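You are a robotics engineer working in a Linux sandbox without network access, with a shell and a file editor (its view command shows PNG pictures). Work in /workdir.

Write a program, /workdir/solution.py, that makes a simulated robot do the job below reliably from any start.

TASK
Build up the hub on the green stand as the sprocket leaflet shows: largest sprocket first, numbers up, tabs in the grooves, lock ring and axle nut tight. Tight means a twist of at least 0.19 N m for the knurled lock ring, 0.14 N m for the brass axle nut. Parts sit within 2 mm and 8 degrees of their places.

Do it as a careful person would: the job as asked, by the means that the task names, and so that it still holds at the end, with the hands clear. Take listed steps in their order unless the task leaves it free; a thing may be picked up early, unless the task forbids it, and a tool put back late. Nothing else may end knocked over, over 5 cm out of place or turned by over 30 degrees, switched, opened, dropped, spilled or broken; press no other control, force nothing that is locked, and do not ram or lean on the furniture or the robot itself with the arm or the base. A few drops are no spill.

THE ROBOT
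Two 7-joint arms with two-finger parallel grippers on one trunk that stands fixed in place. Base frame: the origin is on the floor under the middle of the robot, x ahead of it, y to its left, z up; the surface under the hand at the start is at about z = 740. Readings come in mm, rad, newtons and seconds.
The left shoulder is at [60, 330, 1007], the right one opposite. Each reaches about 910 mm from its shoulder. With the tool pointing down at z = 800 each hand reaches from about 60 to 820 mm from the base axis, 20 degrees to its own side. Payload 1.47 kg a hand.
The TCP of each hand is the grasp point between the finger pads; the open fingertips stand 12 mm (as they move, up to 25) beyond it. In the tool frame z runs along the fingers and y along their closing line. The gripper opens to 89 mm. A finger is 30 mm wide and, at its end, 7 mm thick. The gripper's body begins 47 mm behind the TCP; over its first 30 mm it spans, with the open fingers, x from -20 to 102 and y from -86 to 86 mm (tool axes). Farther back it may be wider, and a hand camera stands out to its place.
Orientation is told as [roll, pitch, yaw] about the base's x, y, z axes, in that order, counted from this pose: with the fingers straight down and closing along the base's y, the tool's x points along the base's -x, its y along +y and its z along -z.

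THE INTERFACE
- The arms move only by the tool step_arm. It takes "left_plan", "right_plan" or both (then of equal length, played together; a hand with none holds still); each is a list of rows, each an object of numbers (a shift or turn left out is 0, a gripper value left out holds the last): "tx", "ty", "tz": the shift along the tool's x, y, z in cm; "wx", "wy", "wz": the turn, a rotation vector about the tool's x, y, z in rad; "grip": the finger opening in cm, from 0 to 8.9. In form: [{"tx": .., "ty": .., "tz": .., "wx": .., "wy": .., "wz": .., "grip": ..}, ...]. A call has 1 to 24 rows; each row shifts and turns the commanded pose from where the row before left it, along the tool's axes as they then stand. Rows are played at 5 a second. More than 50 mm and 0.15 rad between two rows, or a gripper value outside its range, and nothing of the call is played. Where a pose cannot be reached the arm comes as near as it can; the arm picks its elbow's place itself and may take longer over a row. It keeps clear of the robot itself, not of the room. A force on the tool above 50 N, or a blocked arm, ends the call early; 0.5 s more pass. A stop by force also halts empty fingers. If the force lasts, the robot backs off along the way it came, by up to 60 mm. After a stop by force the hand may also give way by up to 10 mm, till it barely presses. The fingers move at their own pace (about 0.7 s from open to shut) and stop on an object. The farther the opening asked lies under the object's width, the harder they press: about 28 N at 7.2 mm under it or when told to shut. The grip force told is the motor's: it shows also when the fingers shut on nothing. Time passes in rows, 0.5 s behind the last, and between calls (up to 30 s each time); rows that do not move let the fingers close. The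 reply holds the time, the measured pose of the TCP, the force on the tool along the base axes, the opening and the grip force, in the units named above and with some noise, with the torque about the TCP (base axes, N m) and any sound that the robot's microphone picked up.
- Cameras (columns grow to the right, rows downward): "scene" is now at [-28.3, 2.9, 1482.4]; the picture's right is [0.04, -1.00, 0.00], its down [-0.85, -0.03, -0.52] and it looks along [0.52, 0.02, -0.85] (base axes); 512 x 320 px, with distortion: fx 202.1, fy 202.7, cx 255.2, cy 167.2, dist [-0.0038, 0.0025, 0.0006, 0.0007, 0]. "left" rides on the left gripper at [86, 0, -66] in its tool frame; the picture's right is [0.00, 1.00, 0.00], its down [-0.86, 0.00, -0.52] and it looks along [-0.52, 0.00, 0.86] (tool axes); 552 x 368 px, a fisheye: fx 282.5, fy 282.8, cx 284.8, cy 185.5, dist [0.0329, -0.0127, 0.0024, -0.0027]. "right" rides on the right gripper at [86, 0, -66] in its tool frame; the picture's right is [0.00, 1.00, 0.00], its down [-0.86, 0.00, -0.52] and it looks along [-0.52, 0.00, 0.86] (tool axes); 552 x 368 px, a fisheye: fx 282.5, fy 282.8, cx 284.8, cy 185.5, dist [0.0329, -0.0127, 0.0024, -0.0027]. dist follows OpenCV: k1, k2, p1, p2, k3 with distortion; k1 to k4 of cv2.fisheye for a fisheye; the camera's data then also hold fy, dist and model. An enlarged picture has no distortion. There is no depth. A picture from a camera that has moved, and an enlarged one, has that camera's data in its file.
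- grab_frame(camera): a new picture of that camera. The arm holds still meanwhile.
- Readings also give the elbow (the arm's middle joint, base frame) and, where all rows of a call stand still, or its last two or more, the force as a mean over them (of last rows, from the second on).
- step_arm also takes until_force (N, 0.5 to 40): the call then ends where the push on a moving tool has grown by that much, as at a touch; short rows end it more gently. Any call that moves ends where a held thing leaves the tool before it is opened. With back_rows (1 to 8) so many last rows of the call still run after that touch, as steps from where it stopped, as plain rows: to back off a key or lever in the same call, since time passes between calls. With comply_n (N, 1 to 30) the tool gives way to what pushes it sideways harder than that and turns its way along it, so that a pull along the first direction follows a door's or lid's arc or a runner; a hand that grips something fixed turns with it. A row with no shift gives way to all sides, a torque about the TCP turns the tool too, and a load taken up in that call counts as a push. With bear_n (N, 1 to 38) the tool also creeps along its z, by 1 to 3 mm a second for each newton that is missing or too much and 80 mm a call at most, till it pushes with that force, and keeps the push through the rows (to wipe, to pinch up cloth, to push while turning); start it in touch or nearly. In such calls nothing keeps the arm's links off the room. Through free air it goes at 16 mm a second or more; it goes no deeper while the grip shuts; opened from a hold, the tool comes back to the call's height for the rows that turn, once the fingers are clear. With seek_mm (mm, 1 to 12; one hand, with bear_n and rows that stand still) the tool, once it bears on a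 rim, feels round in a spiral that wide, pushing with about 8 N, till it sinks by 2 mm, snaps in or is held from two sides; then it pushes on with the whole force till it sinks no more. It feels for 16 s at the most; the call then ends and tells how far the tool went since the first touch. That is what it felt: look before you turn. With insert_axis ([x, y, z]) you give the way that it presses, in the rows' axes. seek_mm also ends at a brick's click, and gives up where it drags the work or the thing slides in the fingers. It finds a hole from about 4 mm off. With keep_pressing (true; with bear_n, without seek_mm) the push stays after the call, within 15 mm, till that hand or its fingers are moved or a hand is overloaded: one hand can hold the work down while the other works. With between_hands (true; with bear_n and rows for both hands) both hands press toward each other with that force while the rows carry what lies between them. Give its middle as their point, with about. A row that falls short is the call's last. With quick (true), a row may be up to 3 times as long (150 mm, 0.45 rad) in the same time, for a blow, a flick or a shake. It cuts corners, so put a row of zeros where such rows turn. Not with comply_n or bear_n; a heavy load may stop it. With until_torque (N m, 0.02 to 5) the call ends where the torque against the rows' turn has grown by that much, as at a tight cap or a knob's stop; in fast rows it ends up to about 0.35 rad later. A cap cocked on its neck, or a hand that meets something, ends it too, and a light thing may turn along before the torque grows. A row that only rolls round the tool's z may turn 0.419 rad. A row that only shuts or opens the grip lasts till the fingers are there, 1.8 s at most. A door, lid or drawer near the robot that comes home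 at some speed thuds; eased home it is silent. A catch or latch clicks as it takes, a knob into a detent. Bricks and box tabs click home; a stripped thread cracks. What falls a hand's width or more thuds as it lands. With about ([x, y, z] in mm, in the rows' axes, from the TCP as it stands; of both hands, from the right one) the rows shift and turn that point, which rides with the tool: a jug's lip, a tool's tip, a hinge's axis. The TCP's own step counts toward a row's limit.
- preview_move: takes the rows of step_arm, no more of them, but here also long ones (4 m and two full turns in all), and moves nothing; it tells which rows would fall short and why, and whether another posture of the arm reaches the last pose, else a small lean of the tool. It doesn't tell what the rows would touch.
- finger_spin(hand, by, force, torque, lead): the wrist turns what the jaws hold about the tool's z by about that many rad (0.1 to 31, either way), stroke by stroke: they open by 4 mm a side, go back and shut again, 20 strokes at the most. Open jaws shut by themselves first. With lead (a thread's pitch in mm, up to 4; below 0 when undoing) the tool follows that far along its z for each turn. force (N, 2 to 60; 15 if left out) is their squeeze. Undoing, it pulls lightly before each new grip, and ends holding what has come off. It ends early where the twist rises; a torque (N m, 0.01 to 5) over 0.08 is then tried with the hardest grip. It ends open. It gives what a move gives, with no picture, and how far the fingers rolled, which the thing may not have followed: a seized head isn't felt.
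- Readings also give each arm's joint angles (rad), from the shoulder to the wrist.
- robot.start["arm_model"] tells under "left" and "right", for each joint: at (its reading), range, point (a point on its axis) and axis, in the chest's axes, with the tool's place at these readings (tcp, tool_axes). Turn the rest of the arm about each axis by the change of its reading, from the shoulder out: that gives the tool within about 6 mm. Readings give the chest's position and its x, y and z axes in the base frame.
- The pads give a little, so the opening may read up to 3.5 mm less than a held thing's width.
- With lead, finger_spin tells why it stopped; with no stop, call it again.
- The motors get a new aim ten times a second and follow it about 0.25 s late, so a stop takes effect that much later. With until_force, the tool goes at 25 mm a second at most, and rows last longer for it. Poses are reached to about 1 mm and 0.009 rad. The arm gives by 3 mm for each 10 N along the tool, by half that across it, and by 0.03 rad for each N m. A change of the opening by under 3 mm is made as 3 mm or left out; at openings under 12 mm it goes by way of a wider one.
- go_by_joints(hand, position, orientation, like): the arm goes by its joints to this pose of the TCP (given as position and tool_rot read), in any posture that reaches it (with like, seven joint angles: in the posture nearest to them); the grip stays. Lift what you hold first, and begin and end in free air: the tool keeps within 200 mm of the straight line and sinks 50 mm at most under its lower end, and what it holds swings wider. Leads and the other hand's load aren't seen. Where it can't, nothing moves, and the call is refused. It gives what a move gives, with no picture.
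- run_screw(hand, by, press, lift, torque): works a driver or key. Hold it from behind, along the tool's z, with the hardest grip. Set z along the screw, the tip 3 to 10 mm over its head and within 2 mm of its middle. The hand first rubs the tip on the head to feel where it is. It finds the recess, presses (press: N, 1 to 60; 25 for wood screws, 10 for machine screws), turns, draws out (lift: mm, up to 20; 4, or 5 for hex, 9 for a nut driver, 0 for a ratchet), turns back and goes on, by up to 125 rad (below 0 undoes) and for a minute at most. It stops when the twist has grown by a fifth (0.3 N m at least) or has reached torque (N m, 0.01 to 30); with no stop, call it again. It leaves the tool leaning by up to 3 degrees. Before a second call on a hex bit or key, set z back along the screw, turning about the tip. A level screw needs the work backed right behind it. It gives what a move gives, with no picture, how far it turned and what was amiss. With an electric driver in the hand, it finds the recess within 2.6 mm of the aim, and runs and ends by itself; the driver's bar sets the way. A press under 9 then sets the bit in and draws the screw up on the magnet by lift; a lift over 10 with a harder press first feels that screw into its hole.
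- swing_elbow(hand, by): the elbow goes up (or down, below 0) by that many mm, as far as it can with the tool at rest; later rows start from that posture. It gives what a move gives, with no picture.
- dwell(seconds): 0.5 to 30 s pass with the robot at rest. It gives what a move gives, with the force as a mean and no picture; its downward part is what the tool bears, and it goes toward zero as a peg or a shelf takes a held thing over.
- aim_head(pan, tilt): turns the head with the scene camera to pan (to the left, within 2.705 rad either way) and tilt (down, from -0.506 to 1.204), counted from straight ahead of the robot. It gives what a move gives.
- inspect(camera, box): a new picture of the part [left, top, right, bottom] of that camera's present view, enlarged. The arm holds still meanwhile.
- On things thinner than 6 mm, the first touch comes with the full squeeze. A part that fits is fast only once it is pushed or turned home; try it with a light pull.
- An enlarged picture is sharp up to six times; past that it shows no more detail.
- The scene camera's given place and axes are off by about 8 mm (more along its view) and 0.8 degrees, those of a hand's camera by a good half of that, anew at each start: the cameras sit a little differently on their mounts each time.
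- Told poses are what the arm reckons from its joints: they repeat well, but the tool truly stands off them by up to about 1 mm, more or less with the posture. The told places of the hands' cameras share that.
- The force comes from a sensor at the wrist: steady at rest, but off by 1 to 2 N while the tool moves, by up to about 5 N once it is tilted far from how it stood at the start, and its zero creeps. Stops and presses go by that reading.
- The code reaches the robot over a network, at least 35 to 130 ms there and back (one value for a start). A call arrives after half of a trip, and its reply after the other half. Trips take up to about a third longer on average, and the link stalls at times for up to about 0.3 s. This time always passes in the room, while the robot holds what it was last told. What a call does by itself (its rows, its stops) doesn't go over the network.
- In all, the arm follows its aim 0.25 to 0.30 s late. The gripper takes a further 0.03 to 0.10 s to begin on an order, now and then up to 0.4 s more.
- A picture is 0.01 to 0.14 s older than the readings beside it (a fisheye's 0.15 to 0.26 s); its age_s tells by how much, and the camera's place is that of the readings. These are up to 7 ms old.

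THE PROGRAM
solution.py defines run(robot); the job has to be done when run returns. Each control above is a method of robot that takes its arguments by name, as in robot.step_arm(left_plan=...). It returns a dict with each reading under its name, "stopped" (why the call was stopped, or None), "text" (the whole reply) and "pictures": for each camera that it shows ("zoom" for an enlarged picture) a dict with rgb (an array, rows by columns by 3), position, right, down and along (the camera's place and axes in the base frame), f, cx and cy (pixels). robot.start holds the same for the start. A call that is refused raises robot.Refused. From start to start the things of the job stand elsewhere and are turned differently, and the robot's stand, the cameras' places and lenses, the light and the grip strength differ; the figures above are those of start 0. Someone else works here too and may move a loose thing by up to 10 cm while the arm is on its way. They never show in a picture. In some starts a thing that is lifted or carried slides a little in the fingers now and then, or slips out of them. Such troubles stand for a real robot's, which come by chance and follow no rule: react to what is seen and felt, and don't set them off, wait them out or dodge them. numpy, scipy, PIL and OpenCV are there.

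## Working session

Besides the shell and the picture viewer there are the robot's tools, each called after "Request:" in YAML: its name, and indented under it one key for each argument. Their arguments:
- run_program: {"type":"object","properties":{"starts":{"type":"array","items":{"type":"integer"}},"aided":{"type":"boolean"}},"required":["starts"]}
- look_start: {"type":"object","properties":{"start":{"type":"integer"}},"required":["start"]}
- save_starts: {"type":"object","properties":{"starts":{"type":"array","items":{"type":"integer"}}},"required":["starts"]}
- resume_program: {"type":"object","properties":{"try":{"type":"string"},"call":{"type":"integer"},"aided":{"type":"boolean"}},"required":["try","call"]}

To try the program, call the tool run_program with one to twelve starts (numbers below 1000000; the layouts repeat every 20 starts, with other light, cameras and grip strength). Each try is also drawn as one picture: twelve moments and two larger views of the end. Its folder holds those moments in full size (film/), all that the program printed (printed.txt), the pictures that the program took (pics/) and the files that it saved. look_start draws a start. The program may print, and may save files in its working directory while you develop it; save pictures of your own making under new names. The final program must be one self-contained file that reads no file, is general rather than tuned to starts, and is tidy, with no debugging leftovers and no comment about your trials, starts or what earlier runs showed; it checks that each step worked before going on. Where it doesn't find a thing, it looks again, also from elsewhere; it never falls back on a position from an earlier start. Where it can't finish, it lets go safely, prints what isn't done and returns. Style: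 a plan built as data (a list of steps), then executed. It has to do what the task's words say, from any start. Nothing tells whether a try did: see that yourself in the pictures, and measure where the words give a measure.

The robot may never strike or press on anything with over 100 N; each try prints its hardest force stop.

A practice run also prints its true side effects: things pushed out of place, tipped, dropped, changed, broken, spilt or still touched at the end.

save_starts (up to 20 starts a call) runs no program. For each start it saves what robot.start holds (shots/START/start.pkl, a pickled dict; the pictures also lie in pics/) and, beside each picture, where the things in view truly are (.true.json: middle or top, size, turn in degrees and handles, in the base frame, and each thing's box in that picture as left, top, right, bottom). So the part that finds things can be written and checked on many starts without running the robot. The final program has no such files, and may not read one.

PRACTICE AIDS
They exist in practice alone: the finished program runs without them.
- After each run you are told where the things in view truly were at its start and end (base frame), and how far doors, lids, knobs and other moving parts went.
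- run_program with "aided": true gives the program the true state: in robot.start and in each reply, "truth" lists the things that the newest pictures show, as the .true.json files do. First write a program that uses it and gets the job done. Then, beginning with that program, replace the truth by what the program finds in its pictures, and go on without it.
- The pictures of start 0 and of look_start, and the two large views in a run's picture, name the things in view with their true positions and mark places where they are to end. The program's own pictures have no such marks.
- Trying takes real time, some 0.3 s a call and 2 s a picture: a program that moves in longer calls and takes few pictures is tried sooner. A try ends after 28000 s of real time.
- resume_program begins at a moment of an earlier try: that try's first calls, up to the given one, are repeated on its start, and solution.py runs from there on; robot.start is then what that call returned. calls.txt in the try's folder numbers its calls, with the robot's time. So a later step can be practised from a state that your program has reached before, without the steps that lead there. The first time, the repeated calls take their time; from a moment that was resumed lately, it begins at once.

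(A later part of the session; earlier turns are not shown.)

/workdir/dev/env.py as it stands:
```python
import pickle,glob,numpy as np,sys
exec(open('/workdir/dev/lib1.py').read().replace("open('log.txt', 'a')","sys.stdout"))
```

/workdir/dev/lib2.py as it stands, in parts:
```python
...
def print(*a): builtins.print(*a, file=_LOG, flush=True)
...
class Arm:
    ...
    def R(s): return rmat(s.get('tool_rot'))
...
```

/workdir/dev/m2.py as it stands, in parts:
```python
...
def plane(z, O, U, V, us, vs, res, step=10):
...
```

```bash
cd /workdir; sed -i 's/lib1/lib2/' dev/env.py; cat > /tmp/t.py <<'EOF'
exec(open('/workdir/dev/env.py').read())
def ray(l,u,v):
    x,y=(u-l['cx'])/l['f'],(v-l['cy'])/l['fy']; td=np.hypot(x,y); th=td; k=l['dist']
    for i in range(8): th=td/(1+k[0]*th**2+k[1]*th**4+k[2]*th**6+k[3]*th**8)
    return np.array([x/td*np.sin(th),y/td*np.sin(th),np.cos(th)])
a=np.arctan2(0.517,0.856); print(a)
for s in (1,12):
  for f in sorted(glob.glob(f'/workdir/runs/019_start{s}/*t_*.pkl')):
    z=pickle.load(open(f,'rb')); p,R=z['tcp']; Z=np.stack([z['right'],z['down'],z['along']],1); Q=CAM_R.T@R.T@Z; b=z['box']
    d=ray(z['lens'],(b[0]+b[2])/2-.5,(b[1]+b[3])/2-.5)
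    print(f[-22:], (R.T@(z['position']-p)).round(1), b, (1000*(Q[:,2]-d)).round(1), (Q[1,0]*1000).round(1),(Q[0,1]*1000).round(1), z['f'],z['cx'],z['cy'],z['rgb'].shape[:2])
EOF
python3 /tmp/t.py | cut -c1-190 | head -36; python3 -c "
import pickle;z=pickle.load(open('/workdir/runs/019_start1/left_f60.pkl','rb'));print({k:v for k,v in z.items() if k!='rgb'})"
```

```text
0.5433349439053593
019_start1/left_17.pkl [ 87.3   0.6 -66.6] [186, 116, 382, 311] [  4.  -96.    4.8] 0.7 -0.7 717.8 278.2 192.5 (552, 552)
019_start1/left_21.pkl [ 87.4   0.4 -66.7] [176, 105, 392, 320] [  3.8 -92.4   4.4] -0.2 0.2 638.5 277.9 201.7 (552, 552)
019_start1/left_28.pkl [ 87.    0.8 -66. ] [167, 132, 403, 368] [   0.4 -225.    25.5] -0.2 0.2 537.2 275.2 116.8 (552, 552)
19_start1/left_f30.pkl [ 87.5   0.4 -66.4] [189, 164, 381, 356] [  -0.2 -257.1   34. ] 1.2 -1.1 689.9 275.2 58.2 (552, 552)
19_start1/left_f60.pkl [ 87.5   0.4 -66.4] [147, 92, 423, 368] [  -0.1 -153.7   12.2] 1.2 -1.1 447.0 275.3 176.3 (552, 552)
19_start1/left_f89.pkl [ 87.5   0.4 -66.4] [99, 0, 471, 368] [-0.   8.1  0.1] 1.2 -1.1 301.3 275.4 278.9 (552, 552)
_start1/left_guard.pkl [ 87.3   0.8 -66.1] [167, 132, 403, 368] [   1.2 -224.3   25.4] 2.2 -2.1 537.2 275.2 116.8 (552, 552)
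9_start1/left_hubp.pkl [ 87.3   0.8 -65.9] [223, 205, 346, 328] [   2.  -280.4   40.1] 0.8 -0.7 1134.5 277.1 -78.4 (552, 552)
tart1/left_hubv180.pkl [ 86.1   1.  -66.8] [209, 107, 360, 257] [ 2.3 13.3  0.1] -0.1 0.2 985.7 276.9 289.4 (552, 552)
start1/left_hubv90.pkl [ 87.3   0.1 -66.7] [209, 108, 359, 259] [4.4 9.5 0.1] 0.3 -0.2 988.1 278.9 283.4 (552, 552)
19_start1/left_peg.pkl [ 86.2   1.1 -66.6] [226, 154, 344, 272] [  0.2 -94.8   4.6] 0.9 -0.9 1265.7 274.6 145.5 (552, 552)
019_start1/left_sp.pkl [ 87.2   0.3 -66.6] [221, 150, 347, 275] [  4.1 -92.8   4.5] -0.7 0.7 1180.4 279.5 155.6 (552, 552)
19_start1/right_12.pkl [ 87.    0.1 -65.1] [207, 134, 363, 290] [  0.6 -91.9   4.3] 0.6 -0.7 934.6 275.2 179.0 (552, 552)
start1/right_12top.pkl [ 86.4  -0.3 -64.8] [209, 109, 360, 260] [3.2 5.3 0. ] -0.3 0.3 987.3 276.9 279.6 (552, 552)
19_start1/right_15.pkl [ 87.2  -0.1 -65. ] [196, 123, 372, 299] [  4.9 -87.5   3.9] 2.0 -2.0 815.7 278.3 192.4 (552, 552)
19_start1/right_19.pkl [ 87.1   0.1 -65.2] [183, 111, 387, 314] [  2.2 -93.3   4.4] 2.1 -2.1 684.5 275.2 198.2 (552, 552)
19_start1/right_24.pkl [ 86.2  -0.3 -65.5] [168, 133, 403, 368] [   0.1 -227.5   25.8] 0.1 -0.1 539.8 273.8 114.9 (552, 552)
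9_start1/right_f30.pkl [ 87.2  -0.2 -65.5] [189, 164, 381, 356] [   2.  -258.2   33.9] 1.3 -1.3 689.9 275.2 58.2 (552, 552)
9_start1/right_f60.pkl [ 87.2  -0.2 -65.5] [147, 92, 423, 368] [   1.9 -154.9   12.1] 1.3 -1.3 447.0 275.3 176.3 (552, 552)
9_start1/right_f89.pkl [ 87.2  -0.1 -65.5] [99, 0, 471, 368] [ 1.9  7.  -0. ] 1.3 -1.3 301.3 275.4 278.9 (552, 552)
_start1/right_hubp.pkl [ 86.   -0.4 -65.1] [224, 206, 347, 329] [   0.  -284.7   41.1] 0.6 -0.5 1131.3 272.5 -82.3 (552, 552)
art1/right_hubv180.pkl [ 86.3  -0.8 -65. ] [210, 108, 359, 258] [ 1.9 10.7  0.1] 1.1 -1.1 996.2 276.9 285.2 (552, 552)
tart1/right_hubv90.pkl [ 87.2   0.1 -65.2] [209, 107, 359, 257] [ 5.5 14.1  0.1] 1.2 -1.2 992.9 278.9 289.4 (552, 552)
_start1/right_lock.pkl [ 87.   -0.1 -64.9] [223, 150, 348, 275] [ -0.4 -92.3   4.4] 1.0 -1.0 1190.7 272.8 154.5 (552, 552)
art1/right_locktop.pkl [ 86.7  -0.4 -64.6] [224, 124, 344, 245] [6.7 6.3 0. ] 0.6 -0.6 1254.1 279.7 280.6 (552, 552)
9_start1/right_nut.pkl [ 87.3   0.3 -65.3] [236, 163, 334, 262] [  1.  -92.9   4.4] 1.0 -1.0 1533.5 274.7 123.5 (552, 552)
tart1/right_nuttop.pkl [ 86.4  -0.1 -64.9] [237, 138, 331, 232] [5.3 4.2 0. ] 0.3 -0.3 1631.5 280.5 278.7 (552, 552)
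19_start12/left_17.pkl [ 86.3  -1.  -66.5] [186, 115, 381, 311] [  6.2 -94.6   4.6] -0.9 0.9 721.6 279.7 193.4 (552, 552)
19_start12/left_21.pkl [ 86.6  -0.8 -66.4] [177, 105, 392, 320] [  2.3 -92.2   4.5] 0.2 -0.2 641.5 276.7 201.4 (552, 552)
19_start12/left_28.pkl [ 87.1  -0.6 -65.9] [166, 132, 403, 368] [   2.6 -221.9   25.4] 0.1 -0.1 534.3 276.7 117.5 (552, 552)
9_start12/left_f30.pkl [ 86.5  -0.7 -66.8] [189, 164, 381, 356] [   0.2 -257.    33.9] 0.8 -0.7 689.9 275.2 58.2 (552, 552)
9_start12/left_f60.pkl [ 86.5  -0.7 -66.8] [147, 92, 423, 368] [   0.2 -153.7   12.1] 0.8 -0.7 447.0 275.3 176.3 (552, 552)
9_start12/left_f89.pkl [ 86.6  -0.7 -66.7] [99, 0, 471, 368] [0.1 8.2 0.1] 0.8 -0.8 301.3 275.4 278.9 (552, 552)
start12/left_guard.pkl [ 87.2  -1.1 -66. ] [166, 132, 401, 368] [   6.2 -222.8   25.4] 0.1 -0.2 539.5 279.3 116.0 (552, 552)
_start12/left_hubp.pkl [ 87.2  -0.7 -66.3] [222, 205, 346, 329] [   3.8 -282.    40.5] -0.5 0.6 1123.0 279.3 -77.6 (552, 552)
{'position': array([ 384.8,   32.3, 1046.2]), 'right': array([-1.0e+00,  1.4e-03, -4.0e-04]), 'down': array([0.0009, 0.8555, 0.518 ]), 'along': array([ 0.0011,  0.518 , -0.8555]), 'f': 447.0, 'cx': 275.3, 'cy': 176.3, 'age_s': 0.226, 'tcp': (array([385.2, 119.8, 979.8]), array([[ 2.03673204e-04, -9.99999979e-01,  0.00000000e+00],
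       [-9.99999979e-01, -2.03673204e-04,  0.00000000e+00],
       [ 0.00000000e+00,  0.00000000e+00, -1.00000000e+00]])), 'w': 59.8, 'box': [147, 92, 423, 368], 'lens': {'f': 282.5, 'fy': 282.8, 'cx': 284.8, 'cy': 185.5, 'dist': array([ 0.0329, -0.0127,  0.0024, -0.0027]), 'model': 'fisheye'}, 'P': array([385.2       , 119.8       , 967.00693989])}
```

```bash
cd /workdir; mkdir -p src; cat > src/a_head.py <<'EOF'
import math
from dataclasses import dataclass

import cv2
import numpy as np
from scipy.spatial.transform import Rotation

UP = np.array([0.0, 0.0, 1.0])


# ---------------------------------------------------------------- frames

def turn(x=0.0, y=0.0, z=0.0):
    """The rotation matrix of a rotation vector."""
    return Rotation.from_rotvec([x, y, z]).as_matrix()


def rotvec(matrix):
    return Rotation.from_matrix(matrix).as_rotvec()


def wrap(angle, period=2 * math.pi):
    """The equivalent angle nearest to zero."""
    return (angle + period / 2) % period - period / 2


class Pose:
    """A rigid frame: origin p in mm and axes R."""

    def __init__(self, p=(0, 0, 0), R=np.eye(3)):
        self.p, self.R = np.array(p, float), np.array(R, float)

    def __call__(self, points):
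        return np.asarray(points, float) @ self.R.T + self.p

    def __mul__(self, other):
        return Pose(self(other.p), self.R @ other.R)

    def __add__(self, shift):
        return Pose(self.p + shift, self.R)

    def at_height(self, z):
        return Pose([self.p[0], self.p[1], z], self.R)

    @property
    def inv(self):
        return Pose(-self.p @ self.R, self.R.T)

    @property
    def yaw(self):
        return math.atan2(self.R[1, 0] - self.R[0, 1], self.R[0, 0] + self.R[1, 1])

    @property
    def tilt(self):
        return math.acos(min(1.0, self.R[2, 2]))


def level(p, yaw=0.0):
    return Pose(p, turn(z=yaw))


TOOL_DOWN = np.diag([-1.0, 1.0, -1.0])
CAMERA_MOUNT = Pose([86, 0, -66], turn(y=-0.5435) @ turn(z=math.pi / 2))


def tool_axes(yaw, pitch=0.0):
    return turn(z=yaw) @ turn(y=pitch) @ TOOL_DOWN


def fingertip(opening):
    """How far the fingertips stand beyond the TCP: they swing on 55 mm links."""
    return math.sqrt(55 ** 2 - (opening / 2 - 9) ** 2) - 30.04

EOF
cat > src/c_vision.py <<'EOF'

# ---------------------------------------------------------------- seeing

class View:
    """An undistorted picture with the pose of its camera. `hidden` marks pixels to ignore."""

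    def __init__(self, picture, camera):
        self.rgb = np.asarray(picture["rgb"])
        self.f, self.centre = picture["f"], np.array([picture["cx"], picture["cy"]])
        self.camera = camera
        self.tone = np.sqrt(self.rgb.astype(np.float32) / 255 + 0.02)
        self.smooth = cv2.GaussianBlur(self.tone, (0, 0), 1.0)
        self.hidden = np.zeros(self.rgb.shape[:2], np.uint8)

    def pixels(self, points):
        q = self.camera.inv(points)
        return self.centre + self.f * q[..., :2] / np.maximum(q[..., 2:], 1.0)

    def hide(self, corners):
        hull = cv2.convexHull(np.round(self.pixels(corners)).astype(np.int32))
        cv2.fillConvexPoly(self.hidden, hull, 1)

    def shows(self, uv, margin=3):
        height, width = self.hidden.shape
        u, v = np.round(uv).astype(int)[..., 0], np.round(uv).astype(int)[..., 1]
        inside = (u >= margin) & (u < width - margin) & (v >= margin) & (v < height - margin)
        return inside & (self.hidden[np.clip(v, 0, height - 1), np.clip(u, 0, width - 1)] == 0)

    def edges_near(self, uv, normal, reach, dark_inside=False):
        """For each pixel: the distance along its normal to the likeliest edge, how clear that
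        edge is (0 to 1), and whether the picture grows lighter (+1) or darker (-1) there."""
        steps = np.arange(-reach - 1, reach + 1.01, 0.5)
        along = normal[:, ::-1] * [1, -1]
        line = uv[:, None] + steps[None, :, None] * normal[:, None]
        profile = sum(sample(self.smooth, line + k * along[:, None]) for k in (-1.5, 0, 1.5)) / 3
        slope = profile[:, 2:] - profile[:, :-2]
        rise = slope.sum(2)
        strength = np.maximum(rise, 0) / 3 ** 0.5 if dark_inside else np.linalg.norm(slope, axis=2)
        left, mid, right = strength[:, :-2], strength[:, 1:-1], strength[:, 2:]
        steps, clear = steps[2:-2], mid / (mid + 0.02)
        merit = clear * ((mid >= left) & (mid > right)) * np.exp(-0.5 * (steps / reach) ** 2)
        pick = np.arange(len(uv)), merit.argmax(1)
        bend = np.minimum((left + right - 2 * mid)[pick], -1e-6)
        offset = steps[pick[1]] + np.clip(0.25 * (left - right)[pick] / bend, -0.3, 0.3)
        return offset, clear[pick] * (merit[pick] > 0), np.sign(rise[:, 1:-1][pick])


def sample(image, uv):
    uv = uv.astype(np.float32)
    return cv2.remap(image, uv[..., 0], uv[..., 1], cv2.INTER_LINEAR, borderMode=cv2.BORDER_REPLICATE)


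class Map:
    """Views laid onto the xy plane of a pose, as a field of edge directions."""

    def __init__(self, views, plane, half, cell):
        self.plane, self.cell = plane, cell
        self.eye = plane.inv(views[0].camera.p)
        self.half = np.ceil(np.broadcast_to(half, 2) / cell).astype(int)
        x, y = np.meshgrid(*(np.arange(-n, n + 1) * cell for n in self.half))
        points = plane(np.stack([x, y, 0 * x], -1))
        self.rgb = np.zeros(x.shape + (3,), np.float32)
        self.field = np.zeros(x.shape + (2,), np.float32)
        for view in views:
            uv = view.pixels(points)
            seen = view.shows(uv)
            blur = 0.5 * cell * view.f / np.linalg.norm(view.camera.p - plane.p)
            tone = sample(cv2.GaussianBlur(view.tone, (0, 0), max(blur, 0.5)), uv)
            gx, gy = (cv2.Sobel(tone, cv2.CV_32F, i, 1 - i) / 8 for i in (1, 0))
            field = np.stack([(gx * gx - gy * gy).sum(2), 2 * (gx * gy).sum(2)], -1)
            field /= (gx * gx + gy * gy).sum(2, keepdims=True) + 0.018 ** 2
            self.field[seen], self.rgb[seen] = field[seen], sample(view.rgb, uv)[seen]

    def match(self, shape, yaw=0.0, at=(0, 0)):
        """How well the shape's edges lie on the map's, for each place of its origin. The shape
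        is drawn as the camera would see it at `at`."""
        spin, eye = turn(z=yaw), self.eye - [*at, 0]
        points, tangents = (a @ spin.T for a in shape(eye @ spin))
        ends = [eye[:2] + (q - eye)[:, :2] * (eye[2] / (eye[2] - q[:, 2:])) for q in (points, points + 0.1 * tangents)]
        angle = 2 * np.arctan2(*(ends[1] - ends[0]).T[::-1])
        cells = np.round(ends[0] / self.cell).astype(int)
        size = np.abs(cells).max()
        stamp = np.zeros((2 * size + 1, 2 * size + 1, 2), np.float32)
        np.add.at(stamp, tuple((cells + size).T[::-1]), -np.stack([np.cos(angle), np.sin(angle)], 1) / len(cells))
        return sum(cv2.filter2D(self.field[..., k], -1, stamp[..., k], borderType=cv2.BORDER_CONSTANT) for k in (0, 1))

    def xy(self, column, row):
        return (np.array([column, row]) - self.half) * self.cell

    def pose(self, column, row, yaw=0.0):
        return self.plane * level([*self.xy(column, row), 0], yaw)


def search(view, shape, guess, spread, yaws=(0.0,)):
    """The best place for the shape in the plane of `guess`, within `spread` mm and among `yaws`."""
    radius = np.linalg.norm(shape(guess.inv(view.camera.p))[0], axis=1).max()
    chart = Map([view], guess, radius + spread, float(np.clip((radius + spread) / 110, 0.3, 0.7)))
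    n = int(spread / chart.cell)
    low, best = chart.half[0] - n, (-1.0, guess)
    for yaw in yaws:
        scores = chart.match(shape, yaw)[low:low + 2 * n + 1, low:low + 2 * n + 1]
        _, score, _, (column, row) = cv2.minMaxLoc(scores)
        if score > best[0]:
            best = score, chart.pose(column + low, row + low, yaw)
    return best[1]


def refine(pairs, pose, slack, reaches=(7, 5, 3, 2, 2), dark_inside=False):
    """Fits the pose of a thing to (view, shape) pairs. `slack` is how far it may go along and
    about its own axes (mm, rad). Returns the pose and the share of its edges that are seen."""
    moved, glare, support = np.zeros(6), 0.0, 0.0
    stiffness = np.diag(np.append(1 / np.maximum(slack, 1e-6) ** 2, 4.0))
    for reach in reaches:
        rows, offsets, clears = [], [], []
        for view, shape in pairs:
            points, tangents = shape(pose.inv(view.camera.p))
            shown = view.shows(view.pixels(pose(points)), reach + 3)
            points, tangents = points[shown], tangents[shown]
            if len(points) < 12:
                return pose, 0.0
            uv = view.pixels(pose(points))
            normal = (view.pixels(pose(points + 0.01 * tangents)) - uv)[:, ::-1] * [1, -1]
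            normal /= np.linalg.norm(normal, axis=1, keepdims=True) + 1e-12
            offset, clear, rise = view.edges_near(uv, normal, reach, dark_inside)
            pull = np.stack([((view.pixels(pose(points + 0.01 * axis)) - uv) * normal).sum(1) * 100
                             for axis in np.eye(3)], 1)
            rows.append(np.column_stack([pull, np.cross(points, pull), rise]))
            offsets.append(offset), clears.append(clear)
        rows, offset, clear = np.vstack(rows), np.concatenate(offsets), np.concatenate(clears)
        step = np.append(np.zeros(6), glare)
        for width in reach * np.array([0.6, 0.4, 0.3, 0.25]):
            weight = clear ** 2 / (1 + ((offset - rows @ step) / width) ** 2) ** 2
            step = np.linalg.solve(rows.T * weight @ rows + stiffness,
                                   rows.T * weight @ offset - stiffness @ np.append(moved, 0))
        pose, moved, glare = pose * Pose(step[:3], turn(*step[3:6])), moved + step[:6], step[6]
        support = float(np.mean((np.abs(offset - rows @ step) < 0.9) & (clear > 0.3)))
    return pose, support

EOF
cat > src/b_shapes.py <<'EOF'

# ---------------------------------------------------------------- shapes
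# A shape is a function of the eye's place (in the thing's frame, origin on its top face) that
# gives points on the edges to be seen from there, and their directions.

def path(corners, spacing=1.0, trim=0.25):
    """Points and directions along a polyline, leaving out its very corners."""
    points, tangents = [], []
    for a, b in zip(np.array(corners[:-1], float), np.array(corners[1:], float)):
        length = np.linalg.norm(b - a)
        n = max(1, round((length - 2 * trim) / spacing))
        share = (trim + (np.arange(n) + 0.5) / n * (length - 2 * trim)) / length
        points.append(a + share[:, None] * (b - a)), tangents.append(np.tile((b - a) / length, (n, 1)))
    return np.vstack(points), np.vstack(tangents)


def arc(radius, z=0.0, start=0.0, end=2 * math.pi, spacing=1.0):
    n = max(2, round(abs(end - start) * radius / spacing))
    a = start + (np.arange(n) + 0.5) / n * (end - start)
    return (np.stack([radius * np.cos(a), radius * np.sin(a), z + 0 * a], 1),
            np.stack([-np.sin(a), np.cos(a), 0 * a], 1) * np.sign(end - start))


def polar(radius, angle, z=0.0):
    return radius * math.cos(angle), radius * math.sin(angle), z


def joined(*edges):
    return np.vstack([e[0] for e in edges]), np.vstack([e[1] for e in edges])


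def repeated(edges, count, first=0.0):
    spins = [turn(z=first + 2 * math.pi * k / count).T for k in range(count)]
    return joined(*[(edges[0] @ spin, edges[1] @ spin) for spin in spins])


FING = dict(a1=15, t1=6.0, a2=14.3, b2=0.9, b3=1.0, a4=14, a5=8, b5=8, t6=12, c3=0, c4=0)
def finger_shape(opening):
    """The outline of both fingers against what lies beyond, in the tool frame; dark on its inside."""
    g = FING
    tip, y = fingertip(opening), opening / 2
    lines = [[(g['a1'], y + g['t1'], tip - 11), (g['a1'], y + g['t1'], tip - 4)],
             [(g['a2'], y + 5.3, tip - g['b2']), (g['a2'], y + 2, tip - g['b2'])],
             [(11, y + g['c3'], tip - g['b3']), (-10, y + g['c3'], tip - g['b3'])],
             [(-g['a4'], y + g['c4'], tip - 5), (-g['a4'], y + g['c4'], tip - 32)],
             [(g['a5'], y + g['t6'], tip - 26), (g['a5'], y + g['t6'], tip - 10)],
             [(g['a5'], y + 11.5, tip - g['b5']), (g['a5'], y + 9.5, tip - g['b5'])]]
    points, tangents = joined(*[path(line, 0.5) for line in lines])
    mirror = np.array([1, -1, 1])
    edges = joined((points, -tangents), (points * mirror, tangents * mirror))
    return lambda eye: edges
EOF
cat > dev/venv.py <<'EOF'
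import pickle,glob,sys,time
for _f in ('a_head','b_shapes','c_vision'): exec(open(f'/workdir/src/{_f}.py').read())
np.set_printoptions(suppress=True, precision=2, linewidth=200)
def ld(s,n,run='019'): return pickle.load(open(f'/workdir/runs/{run}_start{s}/{n}.pkl','rb'))
def draw(view,shape,pose,col=(255,0,255),scale=1,im=None):
    if im is None: im=cv2.resize(view.rgb,None,fx=scale,fy=scale,interpolation=cv2.INTER_CUBIC).copy()
    P,T=shape(pose.inv(view.camera.p)); uv=view.pixels(pose(P)); uv=uv[view.shows(uv)]
    for u,v in (uv+.5)*scale-.5: im[int(round(v)),int(round(u))]=col; im[int(round(v))-1,int(round(u))]=col
    return im
def show(ims,cols,out='/tmp/a.png',size=None):
    if size: ims=[cv2.resize(i,(size,int(size*i.shape[0]/i.shape[1])),interpolation=cv2.INTER_AREA) for i in ims]
    h=max(i.shape[0] for i in ims); w=max(i.shape[1] for i in ims); W=np.zeros((h*((len(ims)+cols-1)//cols),w*cols,3),np.uint8)
    for k,i in enumerate(ims): W[k//cols*h:k//cols*h+i.shape[0],k%cols*w:k%cols*w+i.shape[1]]=i
    cv2.imwrite(out,W[...,::-1])
STARTS=[0,1,4,5,6,8,10,12]
EOF
cat > /tmp/t.py <<'EOF'
exec(open('/workdir/dev/venv.py').read())
print(CAMERA_MOUNT.R)
def calib(zs):
    views=[View(z,CAMERA_MOUNT) for z in zs]; shapes=[finger_shape(z['w']) for z in zs]
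    tip=np.array([0,0,fingertip(zs[0]['w'])]); best=(-1,None)
    for d in (-8,-4,0,4,8):
        F=Pose(tip,turn(y=math.radians(135))); 
        sh=lambda eye:(F.inv(shapes[0](eye)[0]),shapes[0](eye)[1]@F.R)
        p=search(views[0],sh,F*Pose([0,0,d]),14)*F.inv
        p,s=refine(list(zip(views,shapes)),p,[10,10,10,.02,.02,.02],(9,6,4,3,2,2),True)
        if s>best[0]: best=s,p
    return best[1],best[0],views,shapes
if __name__=='__main__':
  ims=[]
  for s in STARTS[:3]:
    for h in ('left','right'):
        zs=[ld(s,f'{h}_f{w}') for w in (60,30,89)]
        t=time.time(); p,sup,views,shapes=calib(zs); print(s,h,p.p,rotvec(p.R)*1000,sup,time.time()-t)
        if s==1: ims+= [draw(v,sh,p) for v,sh in zip(views,shapes)]
  show(ims,3)
EOF
cp /tmp/t.py dev/cal.py; python3 /tmp/t.py
```

```text
[[ 0.   -0.86 -0.52]
 [ 1.    0.    0.  ]
 [ 0.   -0.52  0.86]]
0 left [ 1.94 -3.   -4.82] [  8.47 -16.37  -1.49] 0.46825396825396826 0.1846761703491211
0 right [ 2.96  0.71 -1.08] [-3.94  1.88 -6.46] 0.5612244897959183 0.17803192138671875
1 left [ 0.83 -1.32  1.36] [ 4.24 13.42  5.11] 0.40249433106575966 0.17774653434753418
1 right [-7.6   3.99  3.24] [-1.77  4.33 -3.19] 0.645124716553288 0.1634519100189209
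4 left [-4.06  2.6  -1.65] [ 8.18 15.35  1.6 ] 0.5136054421768708 0.16353774070739746
4 right [3.82 4.86 1.48] [-1.57 -8.21 -1.07] 0.6122448979591837 0.16678929328918457
```

View /tmp/a.png

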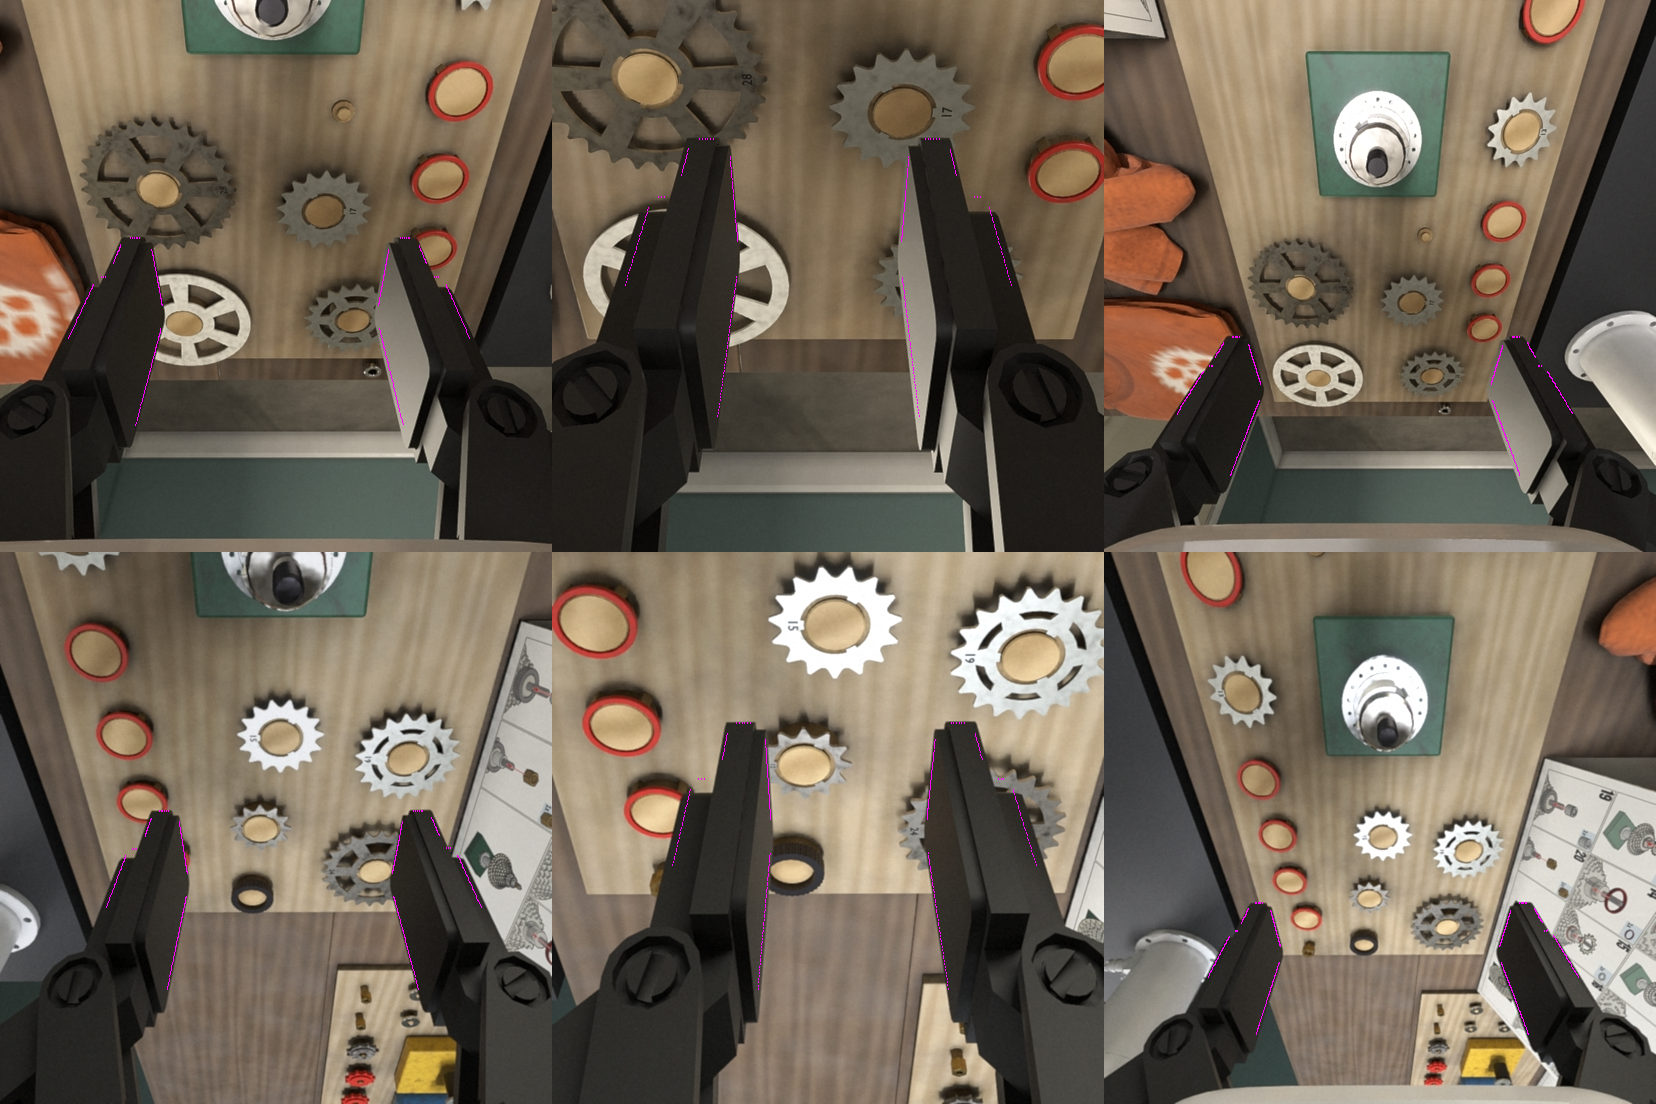

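```bash
cd /workdir; cat > /tmp/t.py <<'EOF'
exec(open('/workdir/dev/venv.py').read())
exec(open('/workdir/dev/cal.py').read().split("if __name__")[0].split('\n',2)[2].replace(',True)',',False)'))
from scipy.optimize import least_squares
FING.update(t1=7,b5=10.5,t6=13.2)
sets=[[ld(s,f'{h}_f{w}') for w in (60,30,89)] for s in STARTS for h in ('left','right')]
res=[calib(zs) for zs in sets]; poses=[r[0] for r in res]; views=[r[2] for r in res]
keys=['t1','b2','b3','a4','b5','t6','c3','c4','a5']; 
for it in range(4):
    obs=[]
    for zs,vs,p in zip(sets,views,poses):
        o=[]
        for z,v in zip(zs,vs):
            P,T=finger_shape(z['w'])(None); uv=v.pixels(p(P)); n=(v.pixels(p(P+.01*T))-uv)[:,::-1]*[1,-1]; n/=np.linalg.norm(n,axis=1,keepdims=True)
            off,cl,ri=v.edges_near(uv,n,(6,4,3,2)[it]); o.append((uv+off[:,None]*n,n,cl,ri))
        obs.append(o)
    def unpack(x): 
        FING.update(zip(keys,x)); return [p*Pose(d[:3],turn(*d[3:]/100)) for p,d in zip(poses,x[len(keys):].reshape(-1,6))]
    def f(x,split=False):
        ps=unpack(x); r=[]; cache={}
        for zs,vs,p,o in zip(sets,views,ps,obs):
            for z,v,(t,n,cl,ri) in zip(zs,vs,o):
                if z['w'] not in cache: cache[z['w']]=finger_shape(z['w'])(None)[0]
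                r.append(((t-v.pixels(p(cache[z['w']])))*n).sum(1)*cl)
        if split: return r
        return np.r_[np.concatenate(r),(FING['a5']-8)*5,FING['c3']*5,FING['c4']*5,(FING['a4']+FING['b3']-15)*30,(FING['b2']-0.9)*30]
    x=np.r_[[FING[k] for k in keys],np.zeros(6*len(sets))]
    sol=least_squares(f,x,loss='cauchy',f_scale=(1.5,1,.5,.4)[it],max_nfev=8); r=f(sol.x,True); poses=unpack(sol.x); print({k:round(float(v),2) for k,v in FING.items()})
cnt=[len(path(l,0.5)[0]) for l in ([(0,0,0),(0,0,L)] for L in (7,3.3,21,27,16,2))]; idx=np.cumsum([0]+cnt+cnt)
r=np.array(r).reshape(16,3,-1)
for k in range(3): print([60,30,89][k], np.array([np.median(r[:,k,a:b]) for a,b in zip(idx,idx[1:])]), np.median(abs(r[:,k])).round(2))
M=np.array([np.r_[(p.inv*CAMERA_MOUNT).p,rotvec(p.R)*1000] for p in poses]); print(M.mean(0),M.std(0)); print(M)
EOF
time python3 /tmp/t.py
```

```text
{'a1': 15.0, 't1': 7.11, 'a2': 14.3, 'b2': 0.34, 'b3': 0.47, 'a4': 14.66, 'a5': 7.31, 'b5': 10.44, 't6': 13.92, 'c3': 0.0, 'c4': -0.09}
{'a1': 15.0, 't1': 6.95, 'a2': 14.3, 'b2': 0.9, 'b3': 0.61, 'a4': 15.23, 'a5': 6.82, 'b5': 10.52, 't6': 13.95, 'c3': -0.02, 'c4': -0.07}
{'a1': 15.0, 't1': 6.96, 'a2': 14.3, 'b2': 0.9, 'b3': 0.67, 'a4': 15.19, 'a5': 6.84, 'b5': 10.57, 't6': 13.96, 'c3': -0.03, 'c4': -0.07}
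{'a1': 15.0, 't1': 6.96, 'a2': 14.3, 'b2': 0.9, 'b3': 0.68, 'a4': 15.18, 'a5': 6.85, 'b5': 10.59, 't6': 13.96, 'c3': -0.03, 'c4': -0.07}
60 [-0.11  0.04  0.11  0.09 -0.03  0.   -0.02 -0.05 -0.    0.09 -0.    0.  ] 0.14
30 [-0.04  0.2  -0.01 -0.08  0.03 -0.19  0.06  0.02  0.01  0.01 -0.05 -0.02] 0.16
89 [-0.05 -0.17 -0.04  0.   -0.   -0.02  0.07 -0.17  0.   -0.09  0.05 -0.02] 0.18
[ 85.2   -0.55 -65.98   0.59  -1.51   2.02] [4.44 2.52 4.62 5.16 6.56 4.89]
[[ 83.79   3.27 -63.61   1.89 -15.87  -1.61]
 [ 82.85   0.21 -66.68  -5.    -7.35  -6.9 ]
 [ 85.77   0.46 -69.21   4.89  -2.32   8.19]
 [ 94.6   -3.74 -69.64  -0.07   6.21  -3.63]
 [ 90.18  -3.14 -65.73   7.15  -3.29   0.42]
 [ 80.55  -4.64 -68.35  -2.27  -9.37  -0.71]
 [ 78.25   2.07 -61.28  11.28  -6.2    9.23]
 [ 82.8   -3.46 -63.58  -1.42   3.85  -4.54]
 [ 90.     2.2  -72.84   3.5   -0.54   2.09]
 [ 84.29  -1.71 -57.87  -5.87  -0.78   5.99]
 [ 82.06   0.15 -57.6   -2.19  12.48   8.06]
 [ 81.87  -0.25 -66.25  -9.21   3.17   1.65]
 [ 82.43  -1.75 -62.23   1.4   -1.05   5.99]
 [ 92.06  -0.78 -72.89   3.02   4.13  -2.55]
 [ 88.88   4.31 -71.75   5.85  -6.08   3.95]
 [ 82.77  -1.94 -66.15  -3.5   -1.21   6.71]]
real	0m17.030s
user	0m22.376s
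sys	0m0.644s
```

```bash
cd /workdir; python3 - <<'EOF'
s=open('src/b_shapes.py').read()
s=s[:s.index("FING = dict")]
s+='''def finger_shape(opening):
    """The outline of both fingers as the hand's camera sees it, in the tool frame."""
    lines = [[(15, 6.96, -11), (15, 6.96, -4)], [(14.3, 5.3, -0.9), (14.3, 2, -0.9)],
             [(11, -0.03, -0.68), (-10, -0.03, -0.68)], [(-15.18, -0.07, -5), (-15.18, -0.07, -32)],
             [(6.85, 13.96, -26), (6.85, 13.96, -12)], [(6.85, 12.5, -10.59), (6.85, 9.5, -10.59)]]
    points, tangents = joined(*[path(np.add(line, [0, opening / 2, fingertip(opening)]), 0.5) for line in lines])
    edges = joined((points, tangents), (points * [1, -1, 1], tangents * [1, -1, 1]))
    return lambda eye: edges


SP = dict(tip=2.2, th=0.95, r1=-2.6, f1=0.30, root=-3.875, bore=17.3, tab=15.3, tw=2.7, wi=23.8, wo=-10.8, si=6.15, so=7.3)
def tip_radius(teeth):
    return 6.35 / math.sin(math.pi / teeth) + SP['tip']


def sprocket_shape(teeth, plain=False):
    """The top face of a sprocket: a tab points along -x and a tooth along -y."""
    g = SP
    pitch, half = 6.35 / math.sin(math.pi / teeth), math.pi / teeth
    flank = [(pitch + g['tip'], g['th'], 0), polar(pitch + g['r1'], 2 * half * g['f1']), polar(pitch + g['root'], half)]
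    tooth = path([np.multiply(q, [1, -1, 1]) for q in flank[::-1]] + flank)
    edges = [repeated(tooth, teeth, -math.pi / 2)]
    side = math.asin(g['tw'] * g['bore'] / g['tab'] / g['bore'])
    tab = path([polar(g['bore'], -side), polar(g['tab'], -side), polar(g['tab'], side), polar(g['bore'], side)], 0.6)
    edges.append(repeated(joined(tab, arc(g['bore'], 0, side, 2 * math.pi / 3 - side)), 3, math.pi))
    if teeth >= 19:
        edges.append(windows(g['wi'], pitch + g['wo'], g['si'], g['so'], math.pi / 6))
    edges = joined(*edges)
    return lambda eye: edges


def windows(inner, outer, spoke_inner, spoke_outer, first):
    """Six windows between spokes of the given half widths."""
    a, b = (math.pi / 6 - math.asin(w / r) for w, r in ((spoke_inner, inner), (spoke_outer, outer)))
    return repeated(joined(arc(inner, 0, -a, a), arc(outer, 0, -b, b),
                           *[path([polar(inner, s * a), polar(outer, s * b)]) for s in (-1, 1)]), 6, first)


def guard_shape():
    edges = joined(arc(62), arc(17.3), windows(28, 51.6, 4.7, 8.7, 0))
    return lambda eye: edges
'''
open('src/b_shapes.py','w').write(s)
s=open('src/c_vision.py').read()
s=s.replace(", dark_inside=False","").replace("np.maximum(rise, 0) / 3 ** 0.5 if dark_inside else ","").replace(", dark_inside)",")")
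s+='''
def hand_view(picture, tool, mount, opening):
    """A hand camera's view, with the fingers masked."""
    view = View(picture, tool * mount)
    tip, y = fingertip(opening), opening / 2
    for side in (-1, 1):
        for xs, ys, zs in (((-15.5, 15.5), (y - 0.3, y + 7.3), (tip - 40, tip)),
                           ((-12, 13), (y + 1, y + 16), (tip - 42, tip - 10)),
                           ((-12, 14), (y - 3, y + 26), (-47, tip - 36))):
            view.hide(tool([(a, side * b, c) for a in xs for b in ys for c in zs]))
    return view


def fit_mount(pictures):
    """Where a hand's camera truly sits, from (picture, opening) pairs of its own fingers."""
    pairs = [(View(picture, CAMERA_MOUNT), finger_shape(opening)) for picture, opening in pictures]
    facing = Pose([0, 0, fingertip(pictures[0][1])], turn(y=0.75 * math.pi))
    points, tangents = pairs[0][1](None)
    fits = []
    for depth in (-10, -5, 0, 5, 10):
        seen = search(pairs[0][0], lambda eye: (facing.inv(points), tangents @ facing.R),
                      facing * Pose([0, 0, depth]), 16)
        fits.append(refine(pairs, seen * facing.inv, [10, 10, 10, 0.02, 0.02, 0.02], (9, 6, 4, 3, 2, 2)))
    pose, support = max(fits, key=lambda fit: fit[1])
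    return pose.inv * CAMERA_MOUNT, support

'''
open('src/c_vision.py','w').write(s)
open('dev/venv.py','a').write('''
import os
def mounts():
    if not os.path.exists('/tmp/mounts.pkl'):
        M={}
        for s in STARTS:
            for h in ('left','right'):
                m,sup=fit_mount([(z,z['w']) for z in (ld(s,f'{h}_f{w}') for w in (60,30))]); M[s,h]=(m.p,m.R); print(s,h,m.p,round(sup,2))
        pickle.dump(M,open('/tmp/mounts.pkl','wb'))
    return {k:Pose(*v) for k,v in pickle.load(open('/tmp/mounts.pkl','rb')).items()}
def hv(s,n,run='019'):
    z=ld(s,n,run); return hand_view(z,Pose(*z['tcp']),MOUNTS[s,n.split('_')[0]],z['w']),z
''')
EOF
rm -f /tmp/mounts.pkl; cat > /tmp/t.py <<'EOF'
exec(open('/workdir/dev/venv.py').read())
MOUNTS=mounts(); ims=[]
for n in ('left_guard','left_28','right_24','left_21','right_19','left_17','right_15','right_12','right_12top'):
    k=n.split('_')[1][:2]; sh=guard_shape() if k=='gu' else sprocket_shape(int(k)); out=[]
    for s in STARTS:
        v,z=hv(s,n); p=search(v,sh,level(z['P']),6); p,sup=refine([(v,sh)],p,[5,5,5,.01,.01,.1]); out.append([*(p.p-z['P']),math.degrees(p.yaw),sup])
        if s==1: ims.append(draw(v,sh,p))
    out=np.array(out); print(n,out.mean(0),out.std(0))
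show(ims,3)
EOF
python3 /tmp/t.py
```

```text
0 left [ 84.34   3.36 -63.17] 0.96
0 right [ 83.36   0.12 -66.19] 0.97
1 left [ 86.1    0.59 -68.73] 0.97
1 right [ 92.69  -3.75 -72.01] 0.85
4 left [ 90.49  -3.21 -65.42] 0.96
4 right [ 81.05  -4.51 -68.01] 0.94
5 left [ 78.67   2.24 -56.34] 0.97
5 right [ 82.92  -3.38 -63.52] 0.97
6 left [ 89.96   2.26 -72.69] 0.94
6 right [ 84.64  -1.71 -57.55] 0.98
8 left [ 81.65  -0.16 -57.95] 0.93
8 right [ 82.1   -0.28 -66.1 ] 0.98
10 left [ 82.88  -1.78 -61.74] 0.95
10 right [ 91.86  -0.66 -73.03] 0.99
12 left [ 89.59   4.22 -71.09] 0.97
12 right [ 82.73  -1.82 -65.96] 0.99
left_guard [-0.24  0.53 -1.25  0.09  0.75] [0.63 0.59 0.16 0.08 0.03]
left_28 [-0.33  0.52 -0.68  0.02  0.92] [0.2  0.52 0.31 0.07 0.02]
right_24 [ 0.1   0.07 -0.84  0.03  0.67] [0.5  0.28 0.26 0.1  0.02]
left_21 [-0.2   0.82 -0.08  0.15  0.76] [0.22 0.47 0.2  0.06 0.03]
right_19 [ 0.1  -0.13  0.18 -0.01  0.81] [0.53 0.38 0.45 0.06 0.02]
left_17 [-0.12  1.5   0.56  0.18  0.8 ] [0.26 0.54 0.2  0.06 0.05]
right_15 [0.16 1.11 0.57 0.03 0.85] [0.5  0.39 0.3  0.05 0.01]
right_12 [0.12 1.45 0.68 0.03 0.81] [0.57 0.36 0.39 0.06 0.01]
right_12top [-0.03  0.86  0.83  0.04  0.76] [0.52 0.44 0.48 0.07 0.01]
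```

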